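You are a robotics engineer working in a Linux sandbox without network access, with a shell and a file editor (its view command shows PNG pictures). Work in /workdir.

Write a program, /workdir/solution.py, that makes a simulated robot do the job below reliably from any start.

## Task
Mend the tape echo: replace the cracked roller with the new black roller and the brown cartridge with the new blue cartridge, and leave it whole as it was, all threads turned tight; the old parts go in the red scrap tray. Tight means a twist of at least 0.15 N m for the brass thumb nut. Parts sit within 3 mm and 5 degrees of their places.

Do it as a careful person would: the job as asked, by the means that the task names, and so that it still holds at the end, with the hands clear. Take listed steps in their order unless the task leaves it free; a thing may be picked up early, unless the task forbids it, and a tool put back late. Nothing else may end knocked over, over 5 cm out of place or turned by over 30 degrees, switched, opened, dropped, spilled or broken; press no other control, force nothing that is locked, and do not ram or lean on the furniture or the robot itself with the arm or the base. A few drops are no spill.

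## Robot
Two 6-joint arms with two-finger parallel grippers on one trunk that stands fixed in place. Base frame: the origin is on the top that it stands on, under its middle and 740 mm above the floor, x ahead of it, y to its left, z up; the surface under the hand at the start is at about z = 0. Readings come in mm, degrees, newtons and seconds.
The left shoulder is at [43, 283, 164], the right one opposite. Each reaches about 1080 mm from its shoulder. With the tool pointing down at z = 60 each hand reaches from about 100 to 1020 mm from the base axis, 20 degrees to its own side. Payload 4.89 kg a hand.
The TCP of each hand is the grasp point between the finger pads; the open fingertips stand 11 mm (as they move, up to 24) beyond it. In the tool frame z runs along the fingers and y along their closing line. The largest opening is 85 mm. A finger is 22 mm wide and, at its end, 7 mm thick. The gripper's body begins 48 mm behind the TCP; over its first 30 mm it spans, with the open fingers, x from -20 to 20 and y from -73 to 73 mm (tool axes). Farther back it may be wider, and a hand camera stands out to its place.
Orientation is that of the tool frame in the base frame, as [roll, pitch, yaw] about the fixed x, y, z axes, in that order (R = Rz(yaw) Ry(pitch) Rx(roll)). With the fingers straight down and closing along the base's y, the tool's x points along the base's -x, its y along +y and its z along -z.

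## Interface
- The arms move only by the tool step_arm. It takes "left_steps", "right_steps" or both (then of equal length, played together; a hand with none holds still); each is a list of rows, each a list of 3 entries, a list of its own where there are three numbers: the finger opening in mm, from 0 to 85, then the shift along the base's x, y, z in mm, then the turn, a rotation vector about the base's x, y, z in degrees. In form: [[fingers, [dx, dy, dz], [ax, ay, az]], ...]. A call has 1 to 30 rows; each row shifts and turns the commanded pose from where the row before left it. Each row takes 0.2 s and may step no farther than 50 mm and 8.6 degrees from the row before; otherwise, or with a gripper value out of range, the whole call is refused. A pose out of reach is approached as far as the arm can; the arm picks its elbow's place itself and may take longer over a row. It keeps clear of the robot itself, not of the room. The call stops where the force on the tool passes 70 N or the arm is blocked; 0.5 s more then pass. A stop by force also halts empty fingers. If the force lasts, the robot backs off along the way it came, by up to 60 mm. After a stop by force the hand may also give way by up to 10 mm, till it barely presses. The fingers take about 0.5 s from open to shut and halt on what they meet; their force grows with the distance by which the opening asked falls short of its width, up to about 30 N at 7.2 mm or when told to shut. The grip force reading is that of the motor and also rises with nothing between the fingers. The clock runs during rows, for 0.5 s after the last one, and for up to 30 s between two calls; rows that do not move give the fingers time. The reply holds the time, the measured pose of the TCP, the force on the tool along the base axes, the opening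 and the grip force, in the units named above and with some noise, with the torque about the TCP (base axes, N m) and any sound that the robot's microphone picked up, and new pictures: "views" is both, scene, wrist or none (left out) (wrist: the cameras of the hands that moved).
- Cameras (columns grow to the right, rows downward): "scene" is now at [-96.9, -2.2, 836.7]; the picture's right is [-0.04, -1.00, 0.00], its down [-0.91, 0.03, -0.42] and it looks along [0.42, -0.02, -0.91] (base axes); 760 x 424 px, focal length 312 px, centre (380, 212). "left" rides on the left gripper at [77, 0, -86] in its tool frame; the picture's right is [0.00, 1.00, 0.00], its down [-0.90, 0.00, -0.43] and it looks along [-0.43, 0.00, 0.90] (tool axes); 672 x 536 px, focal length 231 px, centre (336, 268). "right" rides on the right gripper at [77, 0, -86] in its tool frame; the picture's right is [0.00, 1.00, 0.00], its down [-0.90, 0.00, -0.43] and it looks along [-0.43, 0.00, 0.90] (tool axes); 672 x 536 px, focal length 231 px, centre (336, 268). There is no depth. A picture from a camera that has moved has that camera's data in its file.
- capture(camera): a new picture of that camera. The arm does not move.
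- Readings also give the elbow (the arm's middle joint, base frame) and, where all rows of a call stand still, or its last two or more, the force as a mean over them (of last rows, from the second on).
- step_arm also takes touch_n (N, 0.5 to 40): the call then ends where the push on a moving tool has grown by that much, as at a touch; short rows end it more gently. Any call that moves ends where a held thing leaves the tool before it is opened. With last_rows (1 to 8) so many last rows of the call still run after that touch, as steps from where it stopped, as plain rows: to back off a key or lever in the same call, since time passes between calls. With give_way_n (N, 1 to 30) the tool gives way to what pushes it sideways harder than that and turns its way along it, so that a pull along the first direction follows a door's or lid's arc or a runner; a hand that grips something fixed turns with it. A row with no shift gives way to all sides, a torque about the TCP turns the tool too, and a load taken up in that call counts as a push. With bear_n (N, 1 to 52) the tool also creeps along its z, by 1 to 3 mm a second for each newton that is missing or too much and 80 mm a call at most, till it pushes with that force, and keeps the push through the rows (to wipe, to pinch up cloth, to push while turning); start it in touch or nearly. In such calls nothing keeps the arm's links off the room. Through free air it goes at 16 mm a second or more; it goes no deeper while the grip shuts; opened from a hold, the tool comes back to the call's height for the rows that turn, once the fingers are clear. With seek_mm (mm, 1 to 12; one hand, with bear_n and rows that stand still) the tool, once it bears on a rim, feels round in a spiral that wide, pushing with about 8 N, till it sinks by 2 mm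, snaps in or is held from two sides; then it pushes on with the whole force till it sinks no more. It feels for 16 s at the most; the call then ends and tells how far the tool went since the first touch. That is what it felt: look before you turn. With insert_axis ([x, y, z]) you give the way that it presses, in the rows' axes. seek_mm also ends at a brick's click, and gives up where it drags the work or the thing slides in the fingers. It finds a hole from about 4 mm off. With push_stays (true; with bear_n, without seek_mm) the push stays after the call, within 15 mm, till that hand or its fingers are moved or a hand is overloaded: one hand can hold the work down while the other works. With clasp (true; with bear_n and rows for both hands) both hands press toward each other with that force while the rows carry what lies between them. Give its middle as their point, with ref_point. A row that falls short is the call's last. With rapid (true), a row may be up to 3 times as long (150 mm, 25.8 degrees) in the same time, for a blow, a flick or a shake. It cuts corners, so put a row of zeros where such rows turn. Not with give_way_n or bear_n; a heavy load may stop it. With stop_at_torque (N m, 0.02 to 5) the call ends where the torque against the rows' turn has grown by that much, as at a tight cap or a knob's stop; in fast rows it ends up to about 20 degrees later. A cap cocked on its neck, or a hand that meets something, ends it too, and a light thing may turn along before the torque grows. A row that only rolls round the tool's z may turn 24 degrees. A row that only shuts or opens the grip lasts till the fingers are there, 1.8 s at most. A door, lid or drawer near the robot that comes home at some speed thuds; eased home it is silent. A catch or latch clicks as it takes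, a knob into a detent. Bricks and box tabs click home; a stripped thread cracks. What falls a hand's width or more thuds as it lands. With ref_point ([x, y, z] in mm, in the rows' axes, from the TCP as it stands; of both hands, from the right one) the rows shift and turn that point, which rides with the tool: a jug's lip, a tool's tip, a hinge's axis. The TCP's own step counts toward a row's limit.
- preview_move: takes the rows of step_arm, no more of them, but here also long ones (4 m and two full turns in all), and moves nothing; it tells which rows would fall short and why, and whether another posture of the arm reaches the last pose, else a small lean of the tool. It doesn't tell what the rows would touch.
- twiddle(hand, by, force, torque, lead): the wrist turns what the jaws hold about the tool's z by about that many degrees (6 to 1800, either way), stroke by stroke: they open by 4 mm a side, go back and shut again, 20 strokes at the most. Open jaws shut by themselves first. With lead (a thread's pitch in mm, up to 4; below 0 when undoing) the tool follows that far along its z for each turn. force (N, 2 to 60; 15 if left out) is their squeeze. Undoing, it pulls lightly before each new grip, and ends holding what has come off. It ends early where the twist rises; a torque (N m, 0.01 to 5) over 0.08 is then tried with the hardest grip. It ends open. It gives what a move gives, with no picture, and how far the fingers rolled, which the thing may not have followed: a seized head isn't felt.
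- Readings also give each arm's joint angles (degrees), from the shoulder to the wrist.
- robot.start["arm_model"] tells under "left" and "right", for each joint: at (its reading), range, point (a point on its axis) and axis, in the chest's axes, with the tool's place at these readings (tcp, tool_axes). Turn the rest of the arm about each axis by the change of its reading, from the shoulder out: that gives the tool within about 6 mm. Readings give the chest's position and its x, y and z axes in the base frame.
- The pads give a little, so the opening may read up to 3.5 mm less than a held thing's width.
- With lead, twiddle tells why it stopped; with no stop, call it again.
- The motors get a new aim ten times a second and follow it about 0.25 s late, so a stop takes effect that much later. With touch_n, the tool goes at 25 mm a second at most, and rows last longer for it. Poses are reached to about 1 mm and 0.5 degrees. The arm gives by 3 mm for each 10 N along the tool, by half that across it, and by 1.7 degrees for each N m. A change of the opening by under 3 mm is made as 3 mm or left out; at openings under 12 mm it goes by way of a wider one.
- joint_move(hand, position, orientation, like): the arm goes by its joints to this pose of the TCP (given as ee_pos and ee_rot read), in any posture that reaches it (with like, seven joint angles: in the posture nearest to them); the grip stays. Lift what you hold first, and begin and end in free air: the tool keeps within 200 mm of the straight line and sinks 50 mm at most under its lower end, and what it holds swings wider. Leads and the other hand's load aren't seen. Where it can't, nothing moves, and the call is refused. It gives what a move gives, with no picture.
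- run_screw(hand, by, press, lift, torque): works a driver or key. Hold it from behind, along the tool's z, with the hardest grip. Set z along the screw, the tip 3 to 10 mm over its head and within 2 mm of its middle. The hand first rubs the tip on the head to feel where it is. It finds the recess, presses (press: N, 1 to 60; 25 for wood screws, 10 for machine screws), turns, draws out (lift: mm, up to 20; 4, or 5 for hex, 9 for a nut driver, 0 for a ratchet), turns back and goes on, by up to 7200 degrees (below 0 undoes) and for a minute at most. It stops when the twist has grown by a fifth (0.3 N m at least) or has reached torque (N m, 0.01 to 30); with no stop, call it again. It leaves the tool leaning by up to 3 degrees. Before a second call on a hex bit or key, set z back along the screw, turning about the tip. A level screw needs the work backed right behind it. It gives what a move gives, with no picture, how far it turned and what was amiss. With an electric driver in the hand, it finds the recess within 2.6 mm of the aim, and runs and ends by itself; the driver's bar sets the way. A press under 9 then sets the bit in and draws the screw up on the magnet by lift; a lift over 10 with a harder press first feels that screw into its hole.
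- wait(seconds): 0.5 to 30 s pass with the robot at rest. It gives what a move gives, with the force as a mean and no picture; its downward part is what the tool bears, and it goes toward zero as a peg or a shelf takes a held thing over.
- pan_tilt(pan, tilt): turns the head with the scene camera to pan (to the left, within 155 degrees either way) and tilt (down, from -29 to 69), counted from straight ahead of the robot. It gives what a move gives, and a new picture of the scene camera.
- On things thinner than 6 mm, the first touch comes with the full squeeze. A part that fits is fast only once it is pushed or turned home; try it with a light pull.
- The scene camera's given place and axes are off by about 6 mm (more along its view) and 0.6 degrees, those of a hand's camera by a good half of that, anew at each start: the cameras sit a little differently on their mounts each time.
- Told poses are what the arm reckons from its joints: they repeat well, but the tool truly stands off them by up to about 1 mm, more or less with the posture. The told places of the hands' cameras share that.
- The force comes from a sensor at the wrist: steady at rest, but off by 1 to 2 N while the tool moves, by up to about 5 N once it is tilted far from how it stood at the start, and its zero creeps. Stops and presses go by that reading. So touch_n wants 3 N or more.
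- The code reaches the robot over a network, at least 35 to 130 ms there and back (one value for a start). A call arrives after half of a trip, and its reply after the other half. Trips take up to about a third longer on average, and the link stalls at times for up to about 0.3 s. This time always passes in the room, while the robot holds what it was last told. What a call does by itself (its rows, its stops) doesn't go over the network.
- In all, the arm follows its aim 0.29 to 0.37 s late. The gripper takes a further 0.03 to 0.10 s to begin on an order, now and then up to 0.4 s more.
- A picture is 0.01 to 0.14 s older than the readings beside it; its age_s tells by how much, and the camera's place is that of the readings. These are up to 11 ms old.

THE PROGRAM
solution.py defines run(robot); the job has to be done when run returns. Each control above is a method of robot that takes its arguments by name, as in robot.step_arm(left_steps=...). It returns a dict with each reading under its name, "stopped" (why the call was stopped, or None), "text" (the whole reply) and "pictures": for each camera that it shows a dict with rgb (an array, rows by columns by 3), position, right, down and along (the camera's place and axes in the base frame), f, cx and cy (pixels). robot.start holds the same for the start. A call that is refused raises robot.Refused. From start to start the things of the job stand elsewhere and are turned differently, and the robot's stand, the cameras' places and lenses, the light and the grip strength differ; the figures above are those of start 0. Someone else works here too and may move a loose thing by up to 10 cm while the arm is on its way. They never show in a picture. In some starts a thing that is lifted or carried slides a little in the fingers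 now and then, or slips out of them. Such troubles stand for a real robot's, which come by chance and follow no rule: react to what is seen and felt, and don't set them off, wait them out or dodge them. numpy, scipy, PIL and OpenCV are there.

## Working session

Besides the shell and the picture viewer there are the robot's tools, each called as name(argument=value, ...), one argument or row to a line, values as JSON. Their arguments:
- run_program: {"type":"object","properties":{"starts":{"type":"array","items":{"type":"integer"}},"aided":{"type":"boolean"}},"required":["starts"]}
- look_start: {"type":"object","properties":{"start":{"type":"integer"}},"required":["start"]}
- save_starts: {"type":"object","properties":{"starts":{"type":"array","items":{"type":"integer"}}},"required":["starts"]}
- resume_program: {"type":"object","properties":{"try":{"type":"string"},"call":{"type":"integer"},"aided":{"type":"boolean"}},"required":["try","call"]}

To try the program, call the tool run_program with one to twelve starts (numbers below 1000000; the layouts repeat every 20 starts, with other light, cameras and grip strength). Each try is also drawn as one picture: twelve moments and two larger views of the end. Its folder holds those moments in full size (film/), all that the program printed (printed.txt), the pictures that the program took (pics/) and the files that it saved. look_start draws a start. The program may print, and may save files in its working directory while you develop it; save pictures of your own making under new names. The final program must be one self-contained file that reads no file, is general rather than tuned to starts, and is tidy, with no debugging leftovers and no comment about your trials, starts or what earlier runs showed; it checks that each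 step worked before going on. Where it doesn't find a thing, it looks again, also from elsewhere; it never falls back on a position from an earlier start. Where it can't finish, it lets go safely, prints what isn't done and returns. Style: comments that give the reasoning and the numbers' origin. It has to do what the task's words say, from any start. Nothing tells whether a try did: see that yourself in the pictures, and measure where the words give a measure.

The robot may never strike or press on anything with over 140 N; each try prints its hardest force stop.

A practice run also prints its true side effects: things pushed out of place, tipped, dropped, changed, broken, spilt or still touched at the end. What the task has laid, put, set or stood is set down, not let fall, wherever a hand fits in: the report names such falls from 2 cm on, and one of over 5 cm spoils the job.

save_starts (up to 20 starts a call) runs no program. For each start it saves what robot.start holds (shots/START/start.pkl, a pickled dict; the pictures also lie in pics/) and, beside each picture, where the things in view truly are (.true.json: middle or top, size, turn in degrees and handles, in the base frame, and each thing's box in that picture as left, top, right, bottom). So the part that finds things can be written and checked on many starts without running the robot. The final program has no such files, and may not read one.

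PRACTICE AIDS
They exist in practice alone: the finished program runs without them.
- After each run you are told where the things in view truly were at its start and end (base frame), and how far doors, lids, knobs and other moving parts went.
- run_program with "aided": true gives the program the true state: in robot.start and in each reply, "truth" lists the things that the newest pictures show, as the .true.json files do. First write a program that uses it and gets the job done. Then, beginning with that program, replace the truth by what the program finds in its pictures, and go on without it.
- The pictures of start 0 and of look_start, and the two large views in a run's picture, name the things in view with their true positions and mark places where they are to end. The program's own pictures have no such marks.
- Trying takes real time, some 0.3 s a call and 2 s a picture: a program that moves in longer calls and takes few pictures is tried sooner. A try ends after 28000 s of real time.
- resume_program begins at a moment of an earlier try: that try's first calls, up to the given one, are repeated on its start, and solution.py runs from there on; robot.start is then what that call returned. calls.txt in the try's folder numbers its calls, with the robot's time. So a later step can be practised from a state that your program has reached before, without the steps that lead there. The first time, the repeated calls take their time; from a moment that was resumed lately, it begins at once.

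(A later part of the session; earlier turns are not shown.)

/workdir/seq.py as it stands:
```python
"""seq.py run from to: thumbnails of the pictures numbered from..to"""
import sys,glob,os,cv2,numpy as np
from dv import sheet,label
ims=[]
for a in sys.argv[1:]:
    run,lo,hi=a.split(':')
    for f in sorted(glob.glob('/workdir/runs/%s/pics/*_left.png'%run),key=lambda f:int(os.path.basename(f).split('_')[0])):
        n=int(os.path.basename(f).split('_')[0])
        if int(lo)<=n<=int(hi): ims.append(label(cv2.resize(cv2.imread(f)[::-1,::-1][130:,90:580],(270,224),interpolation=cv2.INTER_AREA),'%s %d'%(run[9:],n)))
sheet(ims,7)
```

```bash
cd /workdir; ls runs/047_start22304/pics | grep left.png | wc -l; ls runs/047_start29012/pics | grep left.png | wc -l; cat src/f_bench.py
```

```text
117
88


# ---------------------------------------------------------------------------------------------
# The bench: what stands where on the table
# ---------------------------------------------------------------------------------------------

CELL = 4.  # mm; the maps cover all that the working arm can reach in front of the robot
CELLS = np.stack(np.meshgrid(np.arange(0, 900, CELL), np.arange(-700, 800, CELL), [0.], indexing='ij'), -1)[:, :, 0]


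def cell_of(points):
    index = np.round((np.asarray(points)[..., :2] - CELLS[0, 0, :2]) / CELL).astype(int)
    return tuple(np.moveaxis(np.clip(index, 0, np.array(CELLS.shape[:2]) - 1), -1, 0))


def disc(radius):
    size = 2 * int(np.ceil(radius / CELL)) + 1
    return cv2.getStructuringElement(cv2.MORPH_ELLIPSE, (size, size))


def height_map(solids):
    """The highest of the solids over each cell."""
    corners = [carry(pose, list(itertools.product(*box.T))) for pose, shape in solids for box in shape]
    heights = np.zeros(CELLS.shape[:2], np.float32)
    for box in sorted(corners, key=lambda box: box[:, 2].max()):
        cv2.fillConvexPoly(heights, cv2.convexHull(np.c_[cell_of(box)[::-1]].astype(np.int32)), box[:, 2].max())
    return heights


def seen_from_above(view, layer, z, solids=()):
    """A layer of a picture laid out on the map at height z, and the cells that are in view."""
    points = CELLS + z * Z
    return view.pick(layer, view.project(points)), view.sees(points.reshape(-1, 3), solids).reshape(CELLS.shape[:2])


def likely_rectangles(layers, half_x, half_y):
    """Poses on the map of rectangles along whose sides the (layer, seen) pairs step up inward; the best first.

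    The steps are capped and the strongest side is left out, so that four faint sides beat a glaring edge.
    """
    slopes, found = [], []
    for layer, seen in layers:
        slope = np.dstack([cv2.Sobel(layer, cv2.CV_32F, *order, ksize=5) / 32 for order in ((0, 1), (1, 0))])
        slope = np.nan_to_num(slope) * cv2.erode(seen.astype(np.uint8), disc(8))[..., None]
        slopes.append(slope - cv2.blur(slope, (9, 9)))  # glare and shadows slope gently
    rim = rectangle(ORIGIN, half_x, half_y, ANY, 2)
    for yaw in range(-90, 90, 4):
        sides, frame = [], turn(Z, yaw)
        for out in (X, -X, Y, -Y):
            side, kernel = carry(frame, rim[rim[:, 6:9] @ out > 0.5, :3]), np.zeros((61, 61), np.float32)
            np.add.at(kernel, tuple(np.round(side[:, :2].T / CELL + 30).astype(int)), 1 / len(side))
            steps = sum(np.clip(slope @ carry(frame, -out)[:2], -0.25, 0.25) for slope in slopes)
            sides.append(cv2.filter2D(steps.astype(np.float32), -1, kernel))
        fits = np.sum(sides, axis=0) - np.max(sides, axis=0)
        peaks = np.argwhere((fits == cv2.dilate(fits, np.ones((7, 7)))) & (fits > 0.7 * fits.max()))
        found += [(fits[i, j], yaw, i, j) for i, j in peaks]
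    return [standing(CELLS[i, j], yaw) for _, yaw, i, j in sorted(found, reverse=True)[:10]]


FLAT = [6, 6, 0.01, 0.01, 0.01, 5]  # slack of a thing that stands on the table
FREE = [5, 5, 5, 12, 12, 10]  # of a part that may lie any way
CERTAIN, LIKELY, FAINT = 0.78, 0.6, 0.45  # likenesses


class Bench:
    def __init__(self):
        self.echo = self.tray = self.board = self.leaflet = None
        self.nuts = [Part(f'{side} thumb nut', NUT, (28, y, 124.15)) for side, y in (('left', 85), ('right', -85))]
        self.cover, self.cap = Part('cover', COVER, (28, 0, 127.4)), Part('red cap', CAP, (11, -38, 102))
        self.rollers = [Part(name, kind, (11, -38, 89.5))
                        for name, kind in zip(('cracked roller', 'new roller'), ROLLERS)]
        self.cartridges = [Part(name, kind, (28, 32, 90))
                           for name, kind in zip(('brown cartridge', 'blue cartridge'), CARTRIDGES)]
        self.parts = [*self.nuts, self.cover, self.cap, *self.rollers, *self.cartridges]
        self.wood = np.zeros(5)  # the table's tint
        self.bare = np.zeros(CELLS.shape[:2], bool)  # where the table is known to be empty
        self.clutter = np.full(CELLS.shape[:2], 280, np.float32)  # how high unknown things may stand

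    def seat(self, part):
        return self.echo @ part.seat

    def offset(self, part):
        """How far a part lies from its seat: sideways, upward and in degrees."""
        off = inv(self.seat(part)) @ part.pose
        spin = 0 if part.kind.is_round else abs(wrap(heading(off), 180))
        return norm(off[:2, 3]), off[2, 3], max(tilt(off), spin)

    def in_tray(self, part):
        """Whether a part lies low down between the tray's walls."""
        points = carry(inv(self.tray) @ part.pose, part.kind.points)
        return (abs(points[:, :2]) < (60, 75)).all() and points[:, 2].min() < 12

    def loose(self, but=None):
        """The solids of the parts."""
        return [(part.pose, part.kind.shape) for part in self.parts if part is not but and part.pose is not None]

    def supports(self, but=None):
        """The solids that a part can rest on."""
        fixed = [(self.echo, ECHO), (self.tray, TRAY), (self.board, BOARD)]
        return [solid for solid in fixed if solid[0] is not None] + self.loose(but)

    def solids(self, but=None):
        return self.supports(but) + ([] if self.leaflet is None else [(self.leaflet, LEAFLET)])

    def heights(self, but=None):
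        return np.maximum(height_map(self.solids(but)), self.clutter)

    def painted(self, view, paint):
        if paint not in view.masks:
            view.masks[paint] = paint(*np.moveaxis(view.tint - self.wood, 2, 0)).astype(np.float32)
        return view.masks[paint]

    def spots(self, view, paint, width):
        """The middles of the patches in a picture that have this paint and about this width."""
        mask = cv2.morphologyEx(self.painted(view, paint).astype(np.uint8), cv2.MORPH_CLOSE, np.ones((3, 3)))
        _, _, stats, middles = cv2.connectedComponentsWithStats(mask)
        found = []
        for area, middle in zip(stats[1:, cv2.CC_STAT_AREA], middles[1:]):
            depth = carry(inv(view.pose), view.at_height(middle, 10))[2]
            if area > 5 and 0.12 < area * (depth / view.f / width) ** 2 < 6:
                found.append(middle)
        return found

    def read_wood(self, views):
        """Bare wood makes up most of what lies within easy reach."""
        near = (abs(CELLS[..., 0] - 300) < 150) & (abs(CELLS[..., 1]) < 550)
        tints = [tint[seen & near] for tint, seen in (seen_from_above(view, view.tint[..., :3], 0) for view in views)]
        self.wood[:3] = np.median(np.vstack(tints), axis=0)

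    def find_echo(self, views):
        """Two brass spots within reach and as far apart as the studs suggest a pose; the edges decide.

        Back to front, the cover's marks still match, and they are nearly half of the edges.
        """
        best = 0.52, None
        left, right = (nut.seat[:3, 3] for nut in self.nuts)
        for view in views:
            spots = [view.at_height(spot, left[2]) for spot in self.spots(view, brass, NUT.width)]
            for a, b in itertools.permutations([spot for spot in spots if norm(spot[:2]) < 800], 2):
                if abs(norm(a - b) - norm(left - right)) < 12:
                    yaw = np.degrees(np.arctan2(*(a - b)[1::-1])) - 90
                    guess = standing((a + b) / 2, yaw) @ shift(*-(left + right) / 2)
                    pose, found = self.fit_closed_echo([view], guess, FLAT, (5, 4, 3, 2, 2))
                    in_view = view.sees(carry(pose, deck_edges(Z)[:, :3])).mean()
                    best = max(best, (found * min(1, 2 * in_view), pose), key=lambda pair: pair[0])
        self.echo = best[1]
        return self.echo is not None

    def fit_closed_echo(self, views, guess, slack, reaches, mount_slack=None):
        model = joined(deck_edges, placed(cover_marks, self.cover.seat))
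        lid = [(guess @ self.cover.seat, COVER.shape[1:])]
        return fit(views, model, guess, slack, reaches, lid, mount_slack)

    def fit_echo_and_mount(self, views):
        """How well the closed echo fits, its pose, and the camera's seat on the hand.

        The cover's slots repeat every 8 mm, so a poor fit is begun again that far to each side.
        """
        best = 0, self.echo, np.eye(4)
        for step in sorted(itertools.product(range(-16, 17, 8), repeat=2), key=norm) if len(views) > 2 else ():
            for view in views:
                view.pose = view.told
            echo, found = self.fit_closed_echo(views, self.echo @ shift(*step), [6, 6, 1, 0.01, 0.01, 2],
                                               (12, 10, 8, 6, 4, 3, 2, 2, 1.5, 1.5), [4, 4, 4, 1, 1, 1])
            best = max(best, (found, echo, inv(views[0].told) @ views[0].pose), key=lambda result: result[0])
            if found > 0.82:
                break
        return best

    def find_rectangle(self, views, layer_of, shape, model):
        """The pose of a flat thing that stands out in a layer of the pictures, or None."""
        best, (half_x, half_y, height) = (0.45, None), shape[:, 1].max(0)
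        layers = [seen_from_above(view, layer_of(view), height, self.solids()) for view in views]
        for guess in likely_rectangles(layers, half_x, half_y) if views else ():
            pose, found = fit(views, model, guess, FLAT, (6, 4, 3, 2, 2), self.solids())
            best = max(best, (found, pose), key=lambda pair: pair[0])
        return best[1]

    def find_tray(self, views):
        self.tray = None
        self.tray = self.find_rectangle(views, lambda view: self.painted(view, scarlet), TRAY, tray_edges)
        return self.tray is not None

    def find_board(self, views):
        """The board is wood too, but paler and less red than the table; other hues are left out."""
        def paleness(view):
            red, yellow, light = np.moveaxis(view.tint - self.wood, 2, 0)[:3]
            return np.where((abs(red) < 0.3) & (abs(yellow) < 0.25), light - red, np.nan).astype(np.float32)

        self.board = None
        self.board = self.find_rectangle(views, paleness, BOARD, board_edges)

    def find_leaflet(self, views):
        """Its picture of the blue cartridge suggests a pose; the edges decide."""
        best, model, picture = (0.3, None), placed(leaflet_edges, LEAFLET_FACE), carry(LEAFLET_FACE, (215, 48, 0))
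        for view in views:
            for spot, yaw in itertools.product(self.spots(view, blue, 50), range(-30, 31, 6)):
                guess = standing(view.at_height(spot, picture[2]), yaw) @ shift(*-picture)
                pose, found = fit(views, model, guess, [10, 10, 2, 0.01, 0.01, 4], (6, 4, 3, 2))
                best = max(best, (found, pose), key=lambda pair: pair[0])
        self.leaflet = best[1]

    def map_table(self, views):
        """Mark the bare table, and how high the rest may stand.

        Glare and shadows move with the camera, so one picture with wood in it clears a cell.
        A small strange patch is a part, a large one a heap of cloth or, if that was not
        found, the leaflet.
        """
        bare, seen = np.zeros((2, *CELLS.shape[:2]), bool)
        for view in views:
            is_wood, in_view = seen_from_above(view, self.painted(view, wood), 0, self.solids())
            bare, seen = bare | (in_view & (is_wood > 0.5)), seen | in_view
        known = cv2.dilate((height_map(self.solids()) > 0).astype(np.uint8), disc(14)) > 0
        strange = seen & ~bare & ~known & (CELLS[..., 0] > 200)
        strange = cv2.morphologyEx(strange.astype(np.uint8), cv2.MORPH_OPEN, disc(8))
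        strange = cv2.morphologyEx(strange, cv2.MORPH_CLOSE, disc(16))
        _, patches, stats, _ = cv2.connectedComponentsWithStats(strange)
        small = stats[patches, cv2.CC_STAT_AREA] * CELL ** 2 < 85 ** 2
        self.clutter = (strange * np.where(small, 25, 280 if self.leaflet is None else 70)).astype(np.float32)
        self.bare = bare & (strange == 0)
        if self.leaflet is not None:  # the table ends behind it, and the floor is wood too
            self.bare &= carry(inv(self.leaflet), CELLS)[..., 0] < 190

    def paint_share(self, views, part, paint, points):
        """For each row of points on a part, how many show the paint in the pictures that see them."""
        flat, painted, seen = points.reshape(-1, 3), 0, 0
        for view in views:
            in_view = view.sees(flat, self.solids(part))
            painted += in_view * view.pick(self.painted(view, paint), view.project(points)).ravel()
            seen += in_view
        painted, seen = (count.reshape(points.shape[:2]).sum(1) for count in (painted, seen))
        return painted / np.maximum(seen, 1.5 * points.shape[1])

    def suspects(self, views, part, near):
        """Points where a part might rest: patches of its paint with other paint round them, the likeliest first."""
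        kind, found = part.kind, []
        ground = height_map(self.supports(part))
        highest = cv2.dilate(ground, disc(100 if kind is COVER else kind.width / 2)) + kind.foot + 16
        on_table = cv2.dilate((self.bare | (ground > 0)).astype(np.uint8), disc(44)) > 0
        decoys = [other.pose[:3, 3] for other in self.parts if other.pose is not None and other is not part]
        decoys += list(carry(self.echo, CONTROLS))
        for view, (paint, width) in itertools.product(views, kind.marks):
            patch, border = (circle(ORIGIN, share * width, ANY, 10)[:, :3] for share in (0.3, 1))
            for spot in self.spots(view, paint, width):
                points = np.array([view.at_height(spot, z) for z in np.arange(kind.foot - 2, 200, 3)])
                cells = cell_of(points)
                in_view = view.sees(points, self.solids(part))
                points = points[in_view & on_table[cells] & (points[:, 2] < highest[cells])]
                if len(points):
                    shares = self.paint_share(views, part, paint, points[:, None] + patch)
                    best = points[shares > shares.max() - 0.02].mean(0)
                    doubt = self.paint_share(views, part, paint, (best + border)[None])[0]
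                    doubt += min(norm((best - near)[:2]) / 600, 0.25) + 0.4 * (paint is not kind.marks[0][0])
                    doubt += 0.5 * (self.clutter[cell_of(best)] > 25 or best[0] < 140)  # on cloth, or by the robot
                    found.append((shares.max() - doubt, best))
        chosen = []
        for _, point in sorted(found, key=lambda pair: -pair[0]):
            if all(norm((point - other)[:2]) > 14 for other in chosen + decoys):
                chosen.append(point)
        return chosen

    def refit(self, views, part, guess, slack, reaches=(5, 4, 3, 2, 2, 1.5)):
        """Fit a part to the pictures. Returns how like it they are, by edges and paint, and the pose."""
        kind = part.kind
        pose, found = fit(views, kind.edges, guess, slack, reaches, self.solids(part))
        core = carry(pose, 0.7 * kind.points[norm(kind.points, axis=1) < kind.width])
        return found * min(1, 0.3 + 2.5 * self.paint_share(views, part, kind.paint, core[None])[0]), pose

    def can_lie(self, part, pose):
        """A part neither floats, nor sinks into the table or the echo, nor takes the place of a part or a knob.

        The cover is hollow, so only its knob counts.
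        """
        points = carry(pose, part.kind.points)
        others = [(other, shape[:1]) for other, shape in self.loose(part) if part.kind is not COVER]
        others += [(self.echo @ shift(*place), boxes((-6, 6, -6, 6, 0, 8))) for place in CONTROLS]
        rests = (points[:, 2] - self.clutter[cell_of(points)]).min() < 13 or clearance(points, self.supports(part)) < 8
        sunk = min(points[:, 2].min(), clearance(points, [(self.echo, ECHO[:1])])) < -6
        return rests and not sunk and clearance(carry(pose, 0.5 * part.kind.points), others) > 0

    def floor(self, pose):
        """The height of the flat surface under a pose: the deck, the board, the tray's floor or the table."""
        for frame, shape, z in ((self.echo, ECHO, DECK), (self.board, BOARD, 8), (self.tray, TRAY, TRAY_FLOOR)):
            if frame is not None and (abs(carry(inv(frame), pose[:3, 3])[:2]) < shape[:, 1, :2].max(0)).all():
                return z
        return 0

    def dropped(self, part, pose):
        """The pose moved up or down till the part stands on that surface."""
        return raised(pose, self.floor(pose) - carry(pose, part.kind.points)[:, 2].min())

    def teeters(self, part, pose):
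        """Whether a part stands askew with nothing to lean on. A nut can rest on its hub and rim, at 27 degrees."""
        points = carry(pose, part.kind.points)
        askew = min(abs(tilt(pose) - rest) for rest in (0, 27 if part.kind is NUT else 0, 90, 180)) > 16
        upper = points[points[:, 2] > points[:, 2].min() + 5]
        return askew and clearance(upper, self.supports(part)) > 3 and not self.clutter[cell_of(points)].any()

    def is_reversed(self, views, part, pose):
        """Whether a cap or a nut lies the other way round than fitted; the outline would be the same.

        The dark bore tells. The cap has it at one end only, where it is a third darker at least.
        The nut's opens 3.6 mm farther out on the hub's side, and the hub also props up the wheel.
        """
        def dimness(view, z):
            rings = carry(pose, [circle(z * Z, radius, ANY, 12)[:, :3] for radius in (1.7, 4.5)])
            return np.divide(*view.pick(view.rgb[..., 0], view.project(rings)).mean(1) + 1)

        votes = 0
        for view in views:
            facing = unit(carry(inv(pose), view.eye))[2]
            if view.sees(pose[None, :3, 3], self.solids(part))[0]:
                top = 2 / 3 if part.kind is CAP else dimness(view, np.sign(facing) * 4.55)
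                votes += facing * (top - dimness(view, np.sign(facing) * part.kind.foot))
        if part.kind is NUT:
            on_hub, on_wheel = np.minimum(abs(pose[2, 3] - self.floor(pose) - np.array([NUT.foot, 4.55])), 4)
            votes += 0.04 * pose[2, 2] * (on_hub - on_wheel)
        return votes > 0.03

    def settle(self, views, part, guess):
        """Fit a part freely; if it comes out nearly level, lying flat on what is under it is the likelier.

        That holds all the more where the free fit has it sunk into that surface, and for the small round
        parts: the board's 8 mm edge would tip them by 18 degrees or more, while glare can feign a slight lean.
        """
        likeness, pose = self.refit(views, part, guess, FREE)
        if part.kind.two_sided and tilt(pose) > 90:
            pose = pose @ turn(X, 180)
        if part.kind in (CAP, NUT) and self.is_reversed(views, part, pose):
            likeness, pose = self.refit(views, part, pose @ turn(X, 180), FREE)
        if min(tilt(pose), 180 - tilt(pose)) < 16:
            level = shift(*pose[:3, 3]) @ inv(tipped(pose[:3, 2] * np.sign(pose[2, 2]))) @ shift(*-pose[:3, 3]) @ pose
            sunk = (self.dropped(part, level) - level)[2, 3]
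            lies_flat = self.floor(level) < DECK and -3.5 < sunk < 6
            slack = [4, 4, 0.3 if lies_flat else 4, 0.01, 0.01, 4]
            flat = self.refit(views, part, raised(level, lies_flat * sunk), slack, (3, 2, 2, 1.5))
            if flat[0] > likeness - 0.07 - lies_flat * (0.05 * max(0, sunk) + 0.15 * part.kind.is_round):
                likeness, pose = max(flat[0], likeness - 0.07), flat[1]
        likeness *= soundness(views, part.kind.edges, pose, self.solids(part)) if self.can_lie(part, pose) else 0.4
        return likeness, raised(pose, max(0, -carry(pose, part.kind.points)[:, 2].min()))

    def identify(self, views, part, guess):
        """The likeness and pose of a part near the guess: as guessed, on its seat, or lying any way."""
        kind = part.kind
        steps = [np.array([x, y, 0]) * kind.width / 4.5 for x in (0, -1, 1) for y in (0, -1, 1)]

        def rank(result):
            """A box's underside is a bare outline, which fits more easily than a face with marks on it."""
            likeness, pose = result
            return likeness - 0.15 * (tilt(pose) > 70 and not kind.is_round) - 0.2 * self.teeters(part, pose)

        def likeliest(poses, slack, count):
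            fits = [self.refit(views, part, pose, slack, (kind.width / 4, kind.width / 6, 3, 2)) for pose in poses]
            return [pose for _, pose in sorted(fits, key=rank, reverse=True)[:count]]

        def any_way(point):
            swept = sweep(views, kind.edges, point, kind.attitudes(), min(6, kind.shape[:, 1].max() / 6))
            return likeliest(swept[:24], FREE, 5)

        def starts():
            yield guess
            if norm((self.seat(part) - guess)[:2, 3]) < 20:
                yield from (raised(self.seat(part), up) for up in (0, 5))
            for point in self.suspects(views, part, guess[:3, 3])[:3] + [guess[:3, 3]]:
                flat = [standing(point + step, heading(guess)) for step in steps]
                yield from likeliest([self.dropped(part, pose) for pose in flat], FLAT, 1)
                yield from any_way(point)
            yield from any_way(best[1][:3, 3])  # by now often a better middle than the paint gives

        best = 0, guess
        for start in starts():
            found = [self.settle(views, part, start)]
            if tilt(found[0][1]) > 60 and found[0][0] > 0.3:
                found.append(self.settle(views, part, found[0][1] @ turn(X, 180)))
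            best = max(best, *found, key=rank)
            if rank(best) > CERTAIN:
                break
        return best
```

```bash
cd /workdir; cat src/b_fit.py; cat dv.py; cat seq2.py
```

```text
# ---------------------------------------------------------------------------------------------
# Pictures, and fitting a model's edges to them
# ---------------------------------------------------------------------------------------------

# An edge sample is a row: point (3), tangent (3), outward direction (3), kind, half width.
# ANY is a step of any colour, DARK and LIGHT say how the inside looks, STRIPE is a thin dark line.
ANY, DARK, LIGHT, STRIPE = range(4)
EDGE_SEEN = 0.07  # contrast across 2 px that stands clear of the grain of wood and sensor


def samples(points, tangent, outward, kind, half_width=0.):
    rows = np.empty((len(points), 11))
    rows[:, :3], rows[:, 3:6], rows[:, 6:9], rows[:, 9:] = points, tangent, outward, (kind, half_width)
    return rows


def segment(a, b, outward, kind, pitch, half_width=0.):
    a, b = np.array(a, float), np.array(b, float)
    count = max(2, int(norm(b - a) / pitch))
    at = (np.arange(count)[:, None] + 0.5) / count
    return samples(a + at * (b - a), unit(b - a), outward, kind, half_width)


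def circle(centre, radius, kind, count, half_width=0.):
    at = (np.arange(count) + 0.5) * 2 * np.pi / count
    out = np.c_[np.cos(at), np.sin(at), 0 * at]
    return samples(centre + radius * out, np.cross(Z, out), out, kind, half_width)


def rectangle(centre, half_x, half_y, kind, pitch, corner=0.):
    sides = []
    for out, along, depth, half in ((X, Y, half_x, half_y), (Y, X, half_y, half_x)):
        for s in (1, -1):
            middle, reach = centre + s * depth * out, (half - corner) * along
            sides.append(segment(middle - reach, middle + reach, s * out, kind, pitch))
    return np.vstack(sides)


def cylinder(eye, centre, radius, height, kind, count, crease=False):
    """The outline of an upright cylinder as seen from the eye; with crease, all the near face's rim."""
    to_eye, found = eye - centre, []
    for s in (1, -1):
        rim = circle(centre + s * height / 2 * Z, radius, kind, count)
        side_seen = rim[:, 6:9] @ to_eye > radius
        face_seen = s * to_eye[2] > height / 2
        found.append(rim[(side_seen != face_seen) | (face_seen and crease)])
    distance = norm(to_eye[:2])
    if distance > 1.5 * radius:
        for s in (1, -1):
            out = turn(Z, s * np.degrees(np.arccos(radius / distance)))[:3, :2] @ unit(to_eye[:2])
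            middle = centre + radius * out
            found.append(segment(middle - 0.4 * height * Z, middle + 0.4 * height * Z, out, kind, 2.5))
    return np.vstack(found)


def block(eye, centre, half, kind, pitch, fillet=0.):
    """The outline of a box with rounded edges as seen from the eye."""
    to_eye, axes, half, found = eye - centre, np.eye(3), np.array(half, float), [np.empty((0, 11))]
    for i, j, k in ((0, 1, 2), (1, 2, 0), (2, 0, 1)):
        for s, t in itertools.product((1, -1), repeat=2):
            if (s * to_eye[i] > half[i]) == (t * to_eye[j] > half[j]):
                continue
            core = centre + s * (half[i] - fillet) * axes[i] + t * (half[j] - fillet) * axes[j]
            out = unit(np.cross(axes[k], eye - core))
            out *= np.sign(s * out[i] + t * out[j])
            reach = (half[k] - fillet - 1) * axes[k]
            found.append(segment(core + fillet * out - reach, core + fillet * out + reach, out, kind, pitch))
    return np.vstack(found)


class View:
    """One picture, with the camera's place and the solids that stand in its way."""

    def __init__(self, picture, mount, blockers=()):
        self.rgb = cv2.GaussianBlur(picture['rgb'].astype(np.float32), (0, 0), 0.6)
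        self.f, self.centre = picture['f'], np.array([picture['cx'], picture['cy']]) - 0.5
        self.told = shift(*picture['position'])
        axes = np.array([picture[k] for k in ('right', 'down', 'along')]).T
        self.told[:3, :3] = Rotation.from_matrix(axes).as_matrix()
        self.pose = self.told @ mount
        self.blockers, self.masks = list(blockers), {}

    @property
    def eye(self):
        return self.pose[:3, 3]

    def tint(self):
        """Logarithms of red over green, of green over blue and of the brightness, then shade and oddness.

        A camera's gain and colour cast only add a constant to these.
        """
        level = np.log(self.rgb + 6)
        tint = np.dstack([-np.diff(level, axis=2), level.mean(2)])
        coarse = np.clip((tint + (2, 2, -2)) * 60, 0, 255).astype(np.uint8)
        against = cv2.medianBlur(coarse, 91) / np.float32(60) - coarse / np.float32(60)
        return np.dstack([tint, against[..., 2], norm(against[..., :2], axis=2)])

    def edges_near(self, reach):
        """For 12 bearings of a normal, how strong an edge lies within reach (px), against the local average."""
        level = cv2.blur(self.rgb.mean(2), (9, 9)) + 25
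        slopes = [cv2.Sobel(self.rgb, cv2.CV_32F, *order) / 4 for order in ((1, 0), (0, 1))]
        maps, kernel = [], np.ones((2 * int(reach) + 1,) * 2)
        for cos, sin, _ in circle(ORIGIN, 1, ANY, 24)[:12, :3]:
            across, along = (norm(a * slopes[0] + b * slopes[1], axis=2) for a, b in ((cos, sin), (-sin, cos)))
            strength = np.clip((across - 1.5 * along) / level / (2.5 * EDGE_SEEN), 0, 1).astype(np.float32)
            strength = cv2.blur(cv2.dilate(strength, kernel), kernel.shape)
            maps.append(strength - 0.7 * cv2.blur(strength, (61, 61)))
        return np.array(maps)

    def project(self, points):
        local = carry(inv(self.pose), points)
        return self.centre + self.f * local[..., :2] / np.maximum(local[..., 2:], 1e-3)

    def ray(self, pixel):
        return self.pose[:3, :3] @ unit(np.r_[(np.asarray(pixel) - self.centre) / self.f, 1])

    def at_height(self, pixel, z):
        way = self.ray(pixel)
        return self.eye + way * (z - self.eye[2]) / min(way[2], -1e-3)

    def sees(self, points, solids=(), border=3):
        pixels = self.project(points)
        inside = ((pixels > border) & (pixels < np.array(self.rgb.shape[1::-1]) - 1 - border)).all(1)
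        return inside & ~hidden(points, self.eye, self.blockers + list(solids))

    def pick(self, layer, pixels):
        pixels = np.clip(pixels, -9, 9999).astype(np.float32)
        return cv2.remap(layer, pixels[..., 0], pixels[..., 1], cv2.INTER_LINEAR)

    def find_edges(self, pixels, normals, kinds, half_widths, reach):
        """Offset along each normal (px) and contrast of the best edge of its kind within reach."""
        gap = np.clip(np.round(2 * half_widths), 2, 8).astype(int)[:, None]
        last = int(2 * reach) + 1
        at = np.arange(-last - 10, last + 11) / 2
        along = normals[:, ::-1] * (1, -1)
        lines = pixels[:, None] + at[:, None] * normals[:, None]
        profile = sum(self.pick(self.rgb, lines + k * along[:, None]) for k in (-1, 0, 1)) / 3
        step = (profile[:, 4:] - profile[:, :-4]) / (profile[:, 6:-6].mean((1, 2), keepdims=True) + 25)
        rise, rows, at = step.mean(2), np.arange(len(step))[:, None], at[10:-10]
        index = np.arange(len(at)) + 8
        contrast = np.choose(kinds[:, None].astype(int), [
            norm(step[:, index], axis=2) / np.sqrt(3), rise[:, index], -rise[:, index],
            np.minimum(rise[rows, index + gap], -rise[rows, index - gap])
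            + (rise[rows, index + gap] - rise[rows, index - gap]) / 2])
        middle, before, after = contrast[:, 1:-1], contrast[:, :-2], contrast[:, 2:]
        peaks = np.where((middle >= before) & (middle >= after), np.maximum(middle, 0), 0)
        best = (rows[:, 0], (np.sqrt(peaks) * np.exp(-(at[1:-1] / reach) ** 2 / 2)).argmax(1))
        bend = np.minimum(before[best] + after[best] - 2 * middle[best], -1e-6)
        return at[1:-1][best[1]] + np.clip((before[best] - after[best]) / bend, -1, 1) / 4, peaks[best]


def match(view, model, pose, reach, solids=()):
    """Pair the model's visible edge samples with the picture's edges.

    Returns the samples, their offsets (px), contrasts, and how each offset answers a small shift
    of its point in the camera's axes.
    """
    rows = model(carry(inv(pose), view.eye))
    rows = rows[view.sees(carry(pose, rows[:, :3]), solids)]
    if not len(rows):
        return rows, np.zeros(0), np.zeros(0), np.zeros((0, 3))
    to_camera = inv(view.pose) @ pose
    points, rotation = carry(to_camera, rows[:, :3]), to_camera[:3, :3]
    across = np.cross(points, rows[:, 3:6] @ rotation.T)
    outward = (across * (rows[:, 6:9] @ rotation.T)).sum(1, keepdims=True)
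    across *= np.where(outward < 0, -1, 1) / np.maximum(norm(across[:, :2], axis=1, keepdims=True), 1e-9)
    gain = across * view.f / points[:, 2:]
    half_widths = rows[:, 10] * (gain * (rows[:, 6:9] @ rotation.T)).sum(1)
    pixels = view.centre + view.f * points[:, :2] / points[:, 2:]
    return (rows, *view.find_edges(pixels, across[:, :2], rows[:, 9], half_widths, reach), gain)


def fit(views, model, pose, slack, reaches=(6, 4, 3, 2, 2, 1.5), solids=(), mount_slack=None):
    """Move the pose till the model's edges lie on those of the pictures (robust Gauss-Newton).

    slack is how far the pose may be off: mm along, then degrees about its own axes. With
    mount_slack the camera's seat on the hand is fitted too, and the views are corrected by it.
    Returns the pose and the share of the model's visible edges that were found where it puts them.
    """
    first, seat = pose, np.eye(4)
    stiffness = 1 / np.r_[slack, mount_slack or [1e-4] * 6] ** 2
    for reach in reaches:
        normal, pull = np.diag(stiffness), -stiffness * np.r_[untwist(inv(first) @ pose), untwist(seat)]
        for view in views:
            rows, offset, contrast, gain = match(view, model, pose, reach, solids)
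            to_camera = inv(view.pose) @ pose
            own = gain @ to_camera[:3, :3]
            slope = np.c_[own, np.radians(np.cross(rows[:, :3], own)),
                          -gain, -np.radians(np.cross(carry(to_camera, rows[:, :3]), gain))]
            weight = np.clip(contrast / EDGE_SEEN - 0.5, 0, 1) / (1 + (offset / (0.4 * reach)) ** 2)
            normal, pull = normal + slope.T * weight @ slope, pull + slope.T * weight @ offset
        step = np.linalg.solve(normal, pull)
        pose, seat = pose @ twist(step[:6]), seat @ twist(step[6:])
        for view in views if mount_slack else ():
            view.pose = view.pose @ twist(step[6:])
    return pose, support(views, model, pose, solids)


def sweep(views, model, middle, attitudes, pitch):
    """For each attitude, the pose on a grid round the middle where most of the model's edges meet some edge.

    Coarser than a fit, but it reaches five grid steps each way. The best poses come first.
    """
    grid = np.array(list(itertools.product(pitch * np.arange(-5, 6), repeat=3)))
    maps, found = [view.edges_near(0.6 * pitch * view.f / norm(view.eye - middle)) for view in views], []
    for pose in (shift(*middle) @ attitude for attitude in attitudes):
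        scores = []
        for view, edges in zip(views, maps):
            rows = model(carry(inv(pose), view.eye))[::2]
            points = carry(pose, rows[:, :3])
            run, fall = (view.project(carry(pose, rows[:, :3] + rows[:, 3:6])) - view.project(points)).T
            bearing = (np.degrees(np.arctan2(run, -fall)) // 15).astype(int) % 12
            x, y = np.clip(view.project(points + grid[:, None]), 0, np.array(edges.shape[:0:-1]) - 1).astype(int).T
            scores.append(edges[bearing[:, None], y, x])
        total = np.vstack(scores).sum(0) / np.sqrt(sum(map(len, scores)) + 1)
        found.append((total.max(), shift(*grid[total.argmax()]) @ pose))
    return [pose for _, pose in sorted(found, key=lambda pair: -pair[0])]


def agreement(offset, contrast):
    """For each edge sample, from 0 to 1, how clearly an edge lies within a pixel of it."""
    return np.clip(contrast / EDGE_SEEN - 0.5, 0, 1) * np.exp(-(offset / 1.1) ** 4)


def support(views, model, pose, solids=()):
    found = np.concatenate([agreement(*match(view, model, pose, 2, solids)[1:3]) for view in views])
    return found.sum() / max(len(found), 20)


def soundness(views, model, pose, solids):
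    """A factor, 1 at best, that marks a fit down if it is hidden in a picture or lacks the edges of one bearing.

    Any dark band would match the two long sides of a roller seen edge-on.
    """
    seen = wanted = weakest = 0
    for view in views:
        rows, offset, contrast, gain = match(view, model, pose, 2, solids)
        bearings = (unit(gain[:, :2]) @ circle(ORIGIN, 1, ANY, 12)[:6, :2].T) ** 8
        weakest += len(rows) * ((agreement(offset, contrast) @ bearings + 0.3) / (bearings.sum(0) + 0.6)).min()
        seen += len(rows)
        wanted += max(len(rows), len(model(carry(inv(pose), view.eye))) / 2, 1)
    return min(seen, 0.4 * seen + weakest) / wanted
"""offline helpers"""
import pickle,glob,sys,os
for _f in sorted(glob.glob('/workdir/src/[a-y]_*.py')): exec(compile(open(_f).read(),_f,'exec'))
np.set_printoptions(precision=2,suppress=True,linewidth=170)
def load(f): return pickle.load(open(f if f.endswith('pkl') else f+'.pkl','rb'))
def tool(r,h):
    T=shift(*r[h+'_ee_pos']); T[:3,:3]=Rotation.from_euler('xyz',r[h+'_ee_rot'],degrees=True).as_matrix(); return T
def oldview(f,mount=np.eye(4)):
    d=load(f); r=d['read']; bl=[]
    for h in ('left','right'):
        if norm(d['pic']['position']-r[h+'_ee_pos'])<130: bl=[(tool(r,h),hand_shape(r[h+'_width']))]
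    v=View(d['pic'],mount,bl); v.truth=d['truth']; v.read=r; v.name=f; return v
def tr(truth,name): return [t for t in truth if name in t['name'] and 'centre' in t]
def echo_true(truth):
    t=tr(truth,'green tape')[0]; return standing(t['centre'][:2]+[0],t['yaw']+90)
def draw(view,model,pose,solids=(),sc=3,crop=None,reach=2,im=None):
    if im is None: im=cv2.resize((255*(np.clip(view.rgb,0,255)[...,::-1]/255)**.8).astype('u1'),None,fx=sc,fy=sc,interpolation=cv2.INTER_CUBIC)
    rows,off,con,gain=match(view,model,pose,reach,solids); px=view.project(carry(pose,rows[:,:3]))
    for p,o,c in zip(px,off,con):
        ok=c>EDGE_SEEN and abs(o)<1
        cv2.circle(im,tuple(np.round((p+.5)*sc-.5).astype(int).tolist()),1,(0,255,0) if ok else (255,0,255),-1)
    if crop:
        c=np.round(view.project(pose[:3,3])*sc).astype(int); im=cv2.getRectSubPix(im,(crop,crop),(float(c[0]),float(c[1])))
    return im[::-1,::-1].copy()
def sheet(ims,cols,out='/workdir/v/a.png'):
    H=max(i.shape[0] for i in ims); W=max(i.shape[1] for i in ims)
    ims=[cv2.copyMakeBorder(i,0,H-i.shape[0],0,W-i.shape[1],0) for i in ims]
    while len(ims)%cols: ims.append(ims[0]*0)
    cv2.imwrite(out,np.vstack([np.hstack(ims[i:i+cols]) for i in range(0,len(ims),cols)]))
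def label(im,s): cv2.putText(im,s,(3,14),0,.45,(0,255,255),1); return im
def refine(sets,make,par,fixed=(),iters=8,reaches=None,verbose=True):
    """sets: list of dict(views,pose,slack,mslack,solids(fn)); make(par)->model. Joint fit of the model's numbers."""
    keys=[k for k in par if k not in fixed]; n=len(keys)
    for it in range(iters):
        reach=(reaches or [4,3,3,2,2,2,1.5,1.5,1.5,1.5])[it]
        A=np.eye(n)/9; b=np.zeros(n); model=make(par); rs=[]
        for S in sets:
            sol=S.get('solids',lambda P:[])
            S['pose'],S['q']=fit(S['views'],model,S['pose'],S['slack'],(reach,)*2,sol(S['pose']),S.get('mslack'))
            pose=S['pose']; N=np.zeros((n+12,n+12)); N[n:,n:]=np.diag(1/np.r_[S['slack'],S.get('mslack') or [1e-4]*6]**2); g=np.zeros(n+12)
            for v in S['views']:
                eye=carry(inv(pose),v.eye); base=model(eye); vis=v.sees(carry(pose,base[:,:3]),sol(pose))
                rows,off,con,gain=match(v,model,pose,reach,sol(pose)); tc=inv(v.pose)@pose; own=gain@tc[:3,:3]; J=[]
                if not len(rows): continue
                for k in keys:
                    m=make({**par,k:par[k]+1e-4})(eye)
                    J.append((((m-base)[vis,:3]/1e-4)*own).sum(1) if m.shape==base.shape else 0*off)
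                J=np.c_[np.clip(np.array(J).T,-50,50),own,np.radians(np.cross(rows[:,:3],own)),-gain,-np.radians(np.cross(carry(tc,rows[:,:3]),gain))]
                w=np.clip(con/EDGE_SEEN-.5,0,1)/(1+(off/(.4*reach))**2); N+=J.T*w@J; g+=J.T*w@off; rs.append(off[con>EDGE_SEEN])
            K=N[:n,n:]@inv(N[n:,n:]); A+=N[:n,:n]-K@N[n:,:n]; b+=g[:n]-K@g[n:]
        d=np.linalg.solve(A,b); par={**par,**{k:par[k]+x for k,x in zip(keys,d)}}
    if verbose: print({k:round(float(x),2) for k,x in par.items()},'median |res|',np.median(abs(np.concatenate(rs))).round(3))
    return par
def note(*a): pass
class Rec:
    """a recorded run"""
    def __init__(s,run):
        s.dir='/workdir/runs/'+run; s.calls=[]; s.notes=[]; f=open(s.dir+'/rec.pkl','rb')
        while True:
            try: e=pickle.load(f)
            except Exception: break
            if e[0]=='note': s.notes.append({**e[1],**e[2]})
            else: s.calls.append(e)
        s.caps=[i for i,c in enumerate(s.calls) if c[0]=='capture']
        s.files=dict(zip(s.caps,[f for f in sorted(glob.glob(s.dir+'/pics/*_left.png'),key=lambda f:int(os.path.basename(f).split('_')[0])) if '/000_' not in f]))
    def reply(s,n):
        while 'left_ee_pos' not in s.calls[n][2]: n-=1
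        return s.calls[n][2]
    def state(s,n): return ([x for x in s.notes if x['n']>=n] or s.notes[-1:])[0]
    def view(s,n,mount=None):
        r=s.reply(n); pic=dict(s.calls[n][2]['pictures']['left'],rgb=cv2.imread(s.files[n])[...,::-1])
        v=View(pic,s.state(n)['mount'] if mount is None else mount,[(tool(r,'left'),hand_shape(r['left_width']))]); v.truth=s.calls[n][2].get('truth'); v.tool=tool(r,'left'); v.n=n; return v
    def last(s,n,k): return [s.view(i) for i in [c for c in s.caps if c<=n][-k:]]
    def bench(s,n,note=None):
        st=note or s.state(n); b=Bench(); b.echo,b.tray,b.board,b.wood,b.leaflet=st['echo'],st['tray'],st['board'],st['wood'],st.get('leaflet')
        b.wood=np.r_[b.wood[:3],0,0]
        for p,q in zip(b.parts,st['poses']): p.pose=q
        ms=[x['maps'] for x in s.notes if x['maps'] is not None]
        if ms: b.bare,b.clutter=ms[-1]
        else: b.clutter[:]=0
        return b
def part_of(b,name): return [p for p in b.parts if p.name==name][0]
"""seq2.py run:from:to : zoom on the reddest blob near the middle of each picture"""
import sys,glob,os,cv2,numpy as np
from dv import sheet,label
ims=[]
run,lo,hi=sys.argv[1].split(':')
for f in sorted(glob.glob('/workdir/runs/%s/pics/*_left.png'%run),key=lambda f:int(os.path.basename(f).split('_')[0])):
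    n=int(os.path.basename(f).split('_')[0])
    if not int(lo)<=n<=int(hi): continue
    im=cv2.imread(f)[::-1,::-1].copy(); l=np.log(im.astype('f')+6); d=l[...,2]-l[...,1]; m=(d>np.median(d)+.4)&(l[...,1]-l[...,0]<.6)
    _,_,st,c=cv2.connectedComponentsWithStats(m.astype('u1')); k=[(np.hypot(*(p-(336,280))),i) for i,p in enumerate(c) if i and 100<st[i,4]<2500]
    p=c[min(k)[1]] if k else (336,268)
    ims.append(label(cv2.resize(cv2.getRectSubPix(im,(80,80),(float(p[0]),float(p[1]))),(160,160),interpolation=cv2.INTER_CUBIC),str(n)))
sheet(ims,11)
```

```bash
cd /workdir; python3 seq.py 047_start22304:90:117 && cp v/a.png v/b.png; python3 seq.py 047_start29012:45:72
```

```text
Traceback (most recent call last):
  File "/workdir/seq.py", line 10, in <module>
    sheet(ims,7)
    ~~~~~^^^^^^^
  File "/workdir/dv.py", line 26, in sheet
    H=max(i.shape[0] for i in ims); W=max(i.shape[1] for i in ims)
ValueError: max() iterable argument is empty
```

View /workdir/v/b.png

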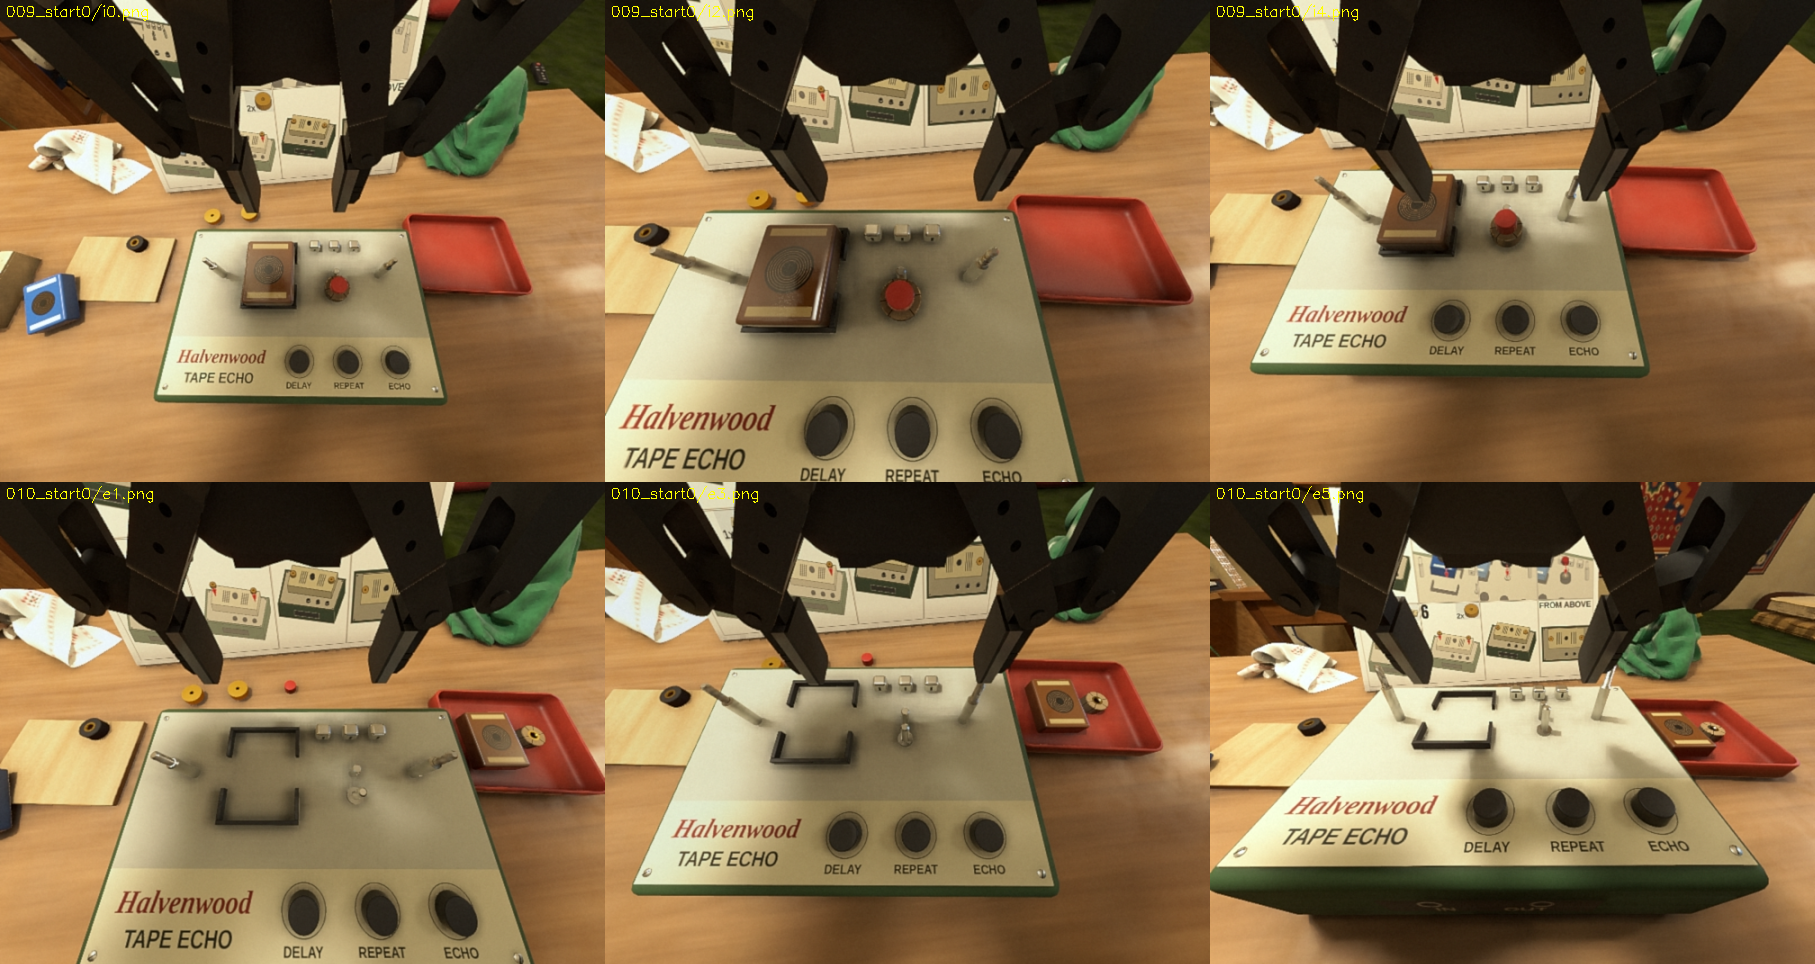

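View /workdir/v/a.png

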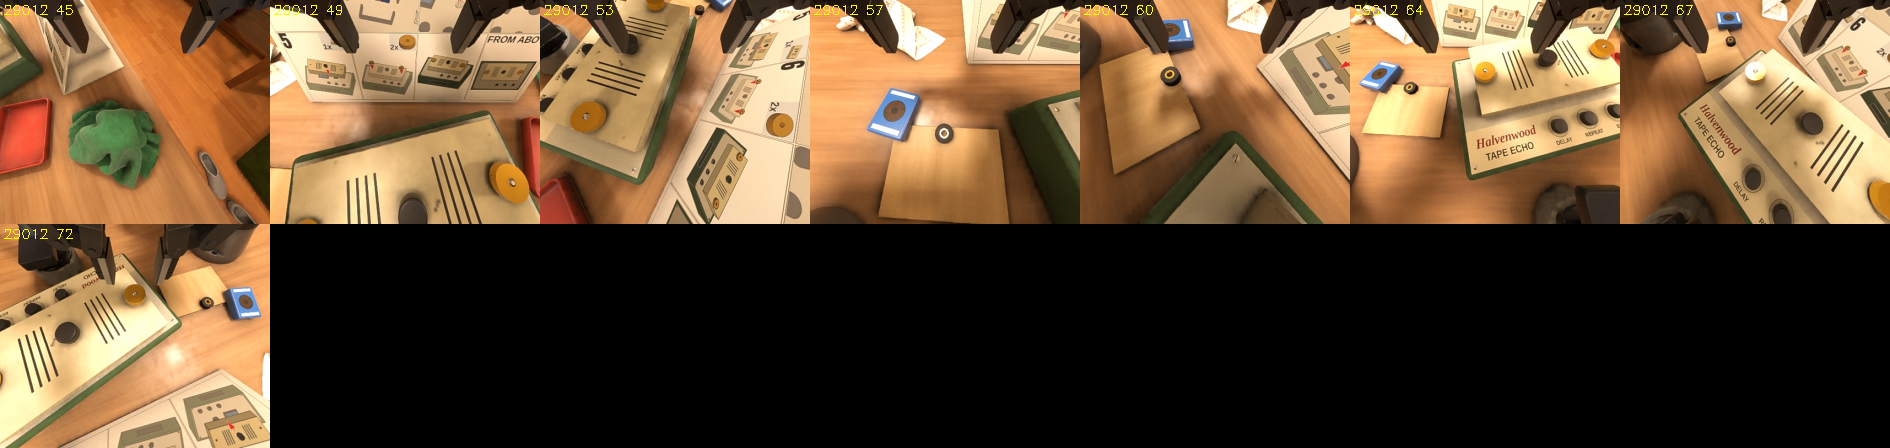

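```bash
cd /workdir; for r in 047_start22304 047_start29012; do ls runs/$r/pics | grep left.png | cut -d_ -f1 | sort -n | tr '\n' ' '; echo; done; python3 seq.py 047_start29012:215:330; cp v/a.png v/b.png;  python3 seq.py 047_start22304:215:350
```

```text
000 009 012 016 020 024 027 030 034 037 041 045 049 052 056 061 065 069 072 076 079 083 085 137 140 143 146 151 154 156 204 207 211 214 219 222 224 236 239 242 246 251 254 256 269 272 275 278 281 285 291 294 296 309 312 317 320 322 335 338 344 347 349 362 365 370 376 379 382 385 390 393 395 401 411 414 417 420 423 427 430 435 438 440 444 456 459 462 465 471 476 479 485 490 493 498 503 506 511 517 520 525 530 533 538 543 546 552 557 560 565 570 573 578 584 587 592 
000 009 012 016 020 023 027 030 033 037 041 045 049 053 057 060 064 067 072 075 078 131 134 138 141 145 149 151 199 202 205 208 214 217 219 233 236 239 243 248 251 253 266 269 272 275 280 284 286 292 301 304 308 311 314 320 323 325 338 341 346 351 354 359 364 367 372 378 381 386 391 394 399 404 407 412 417 421 426 431 434 439 444 447 452 457 460 466 
```

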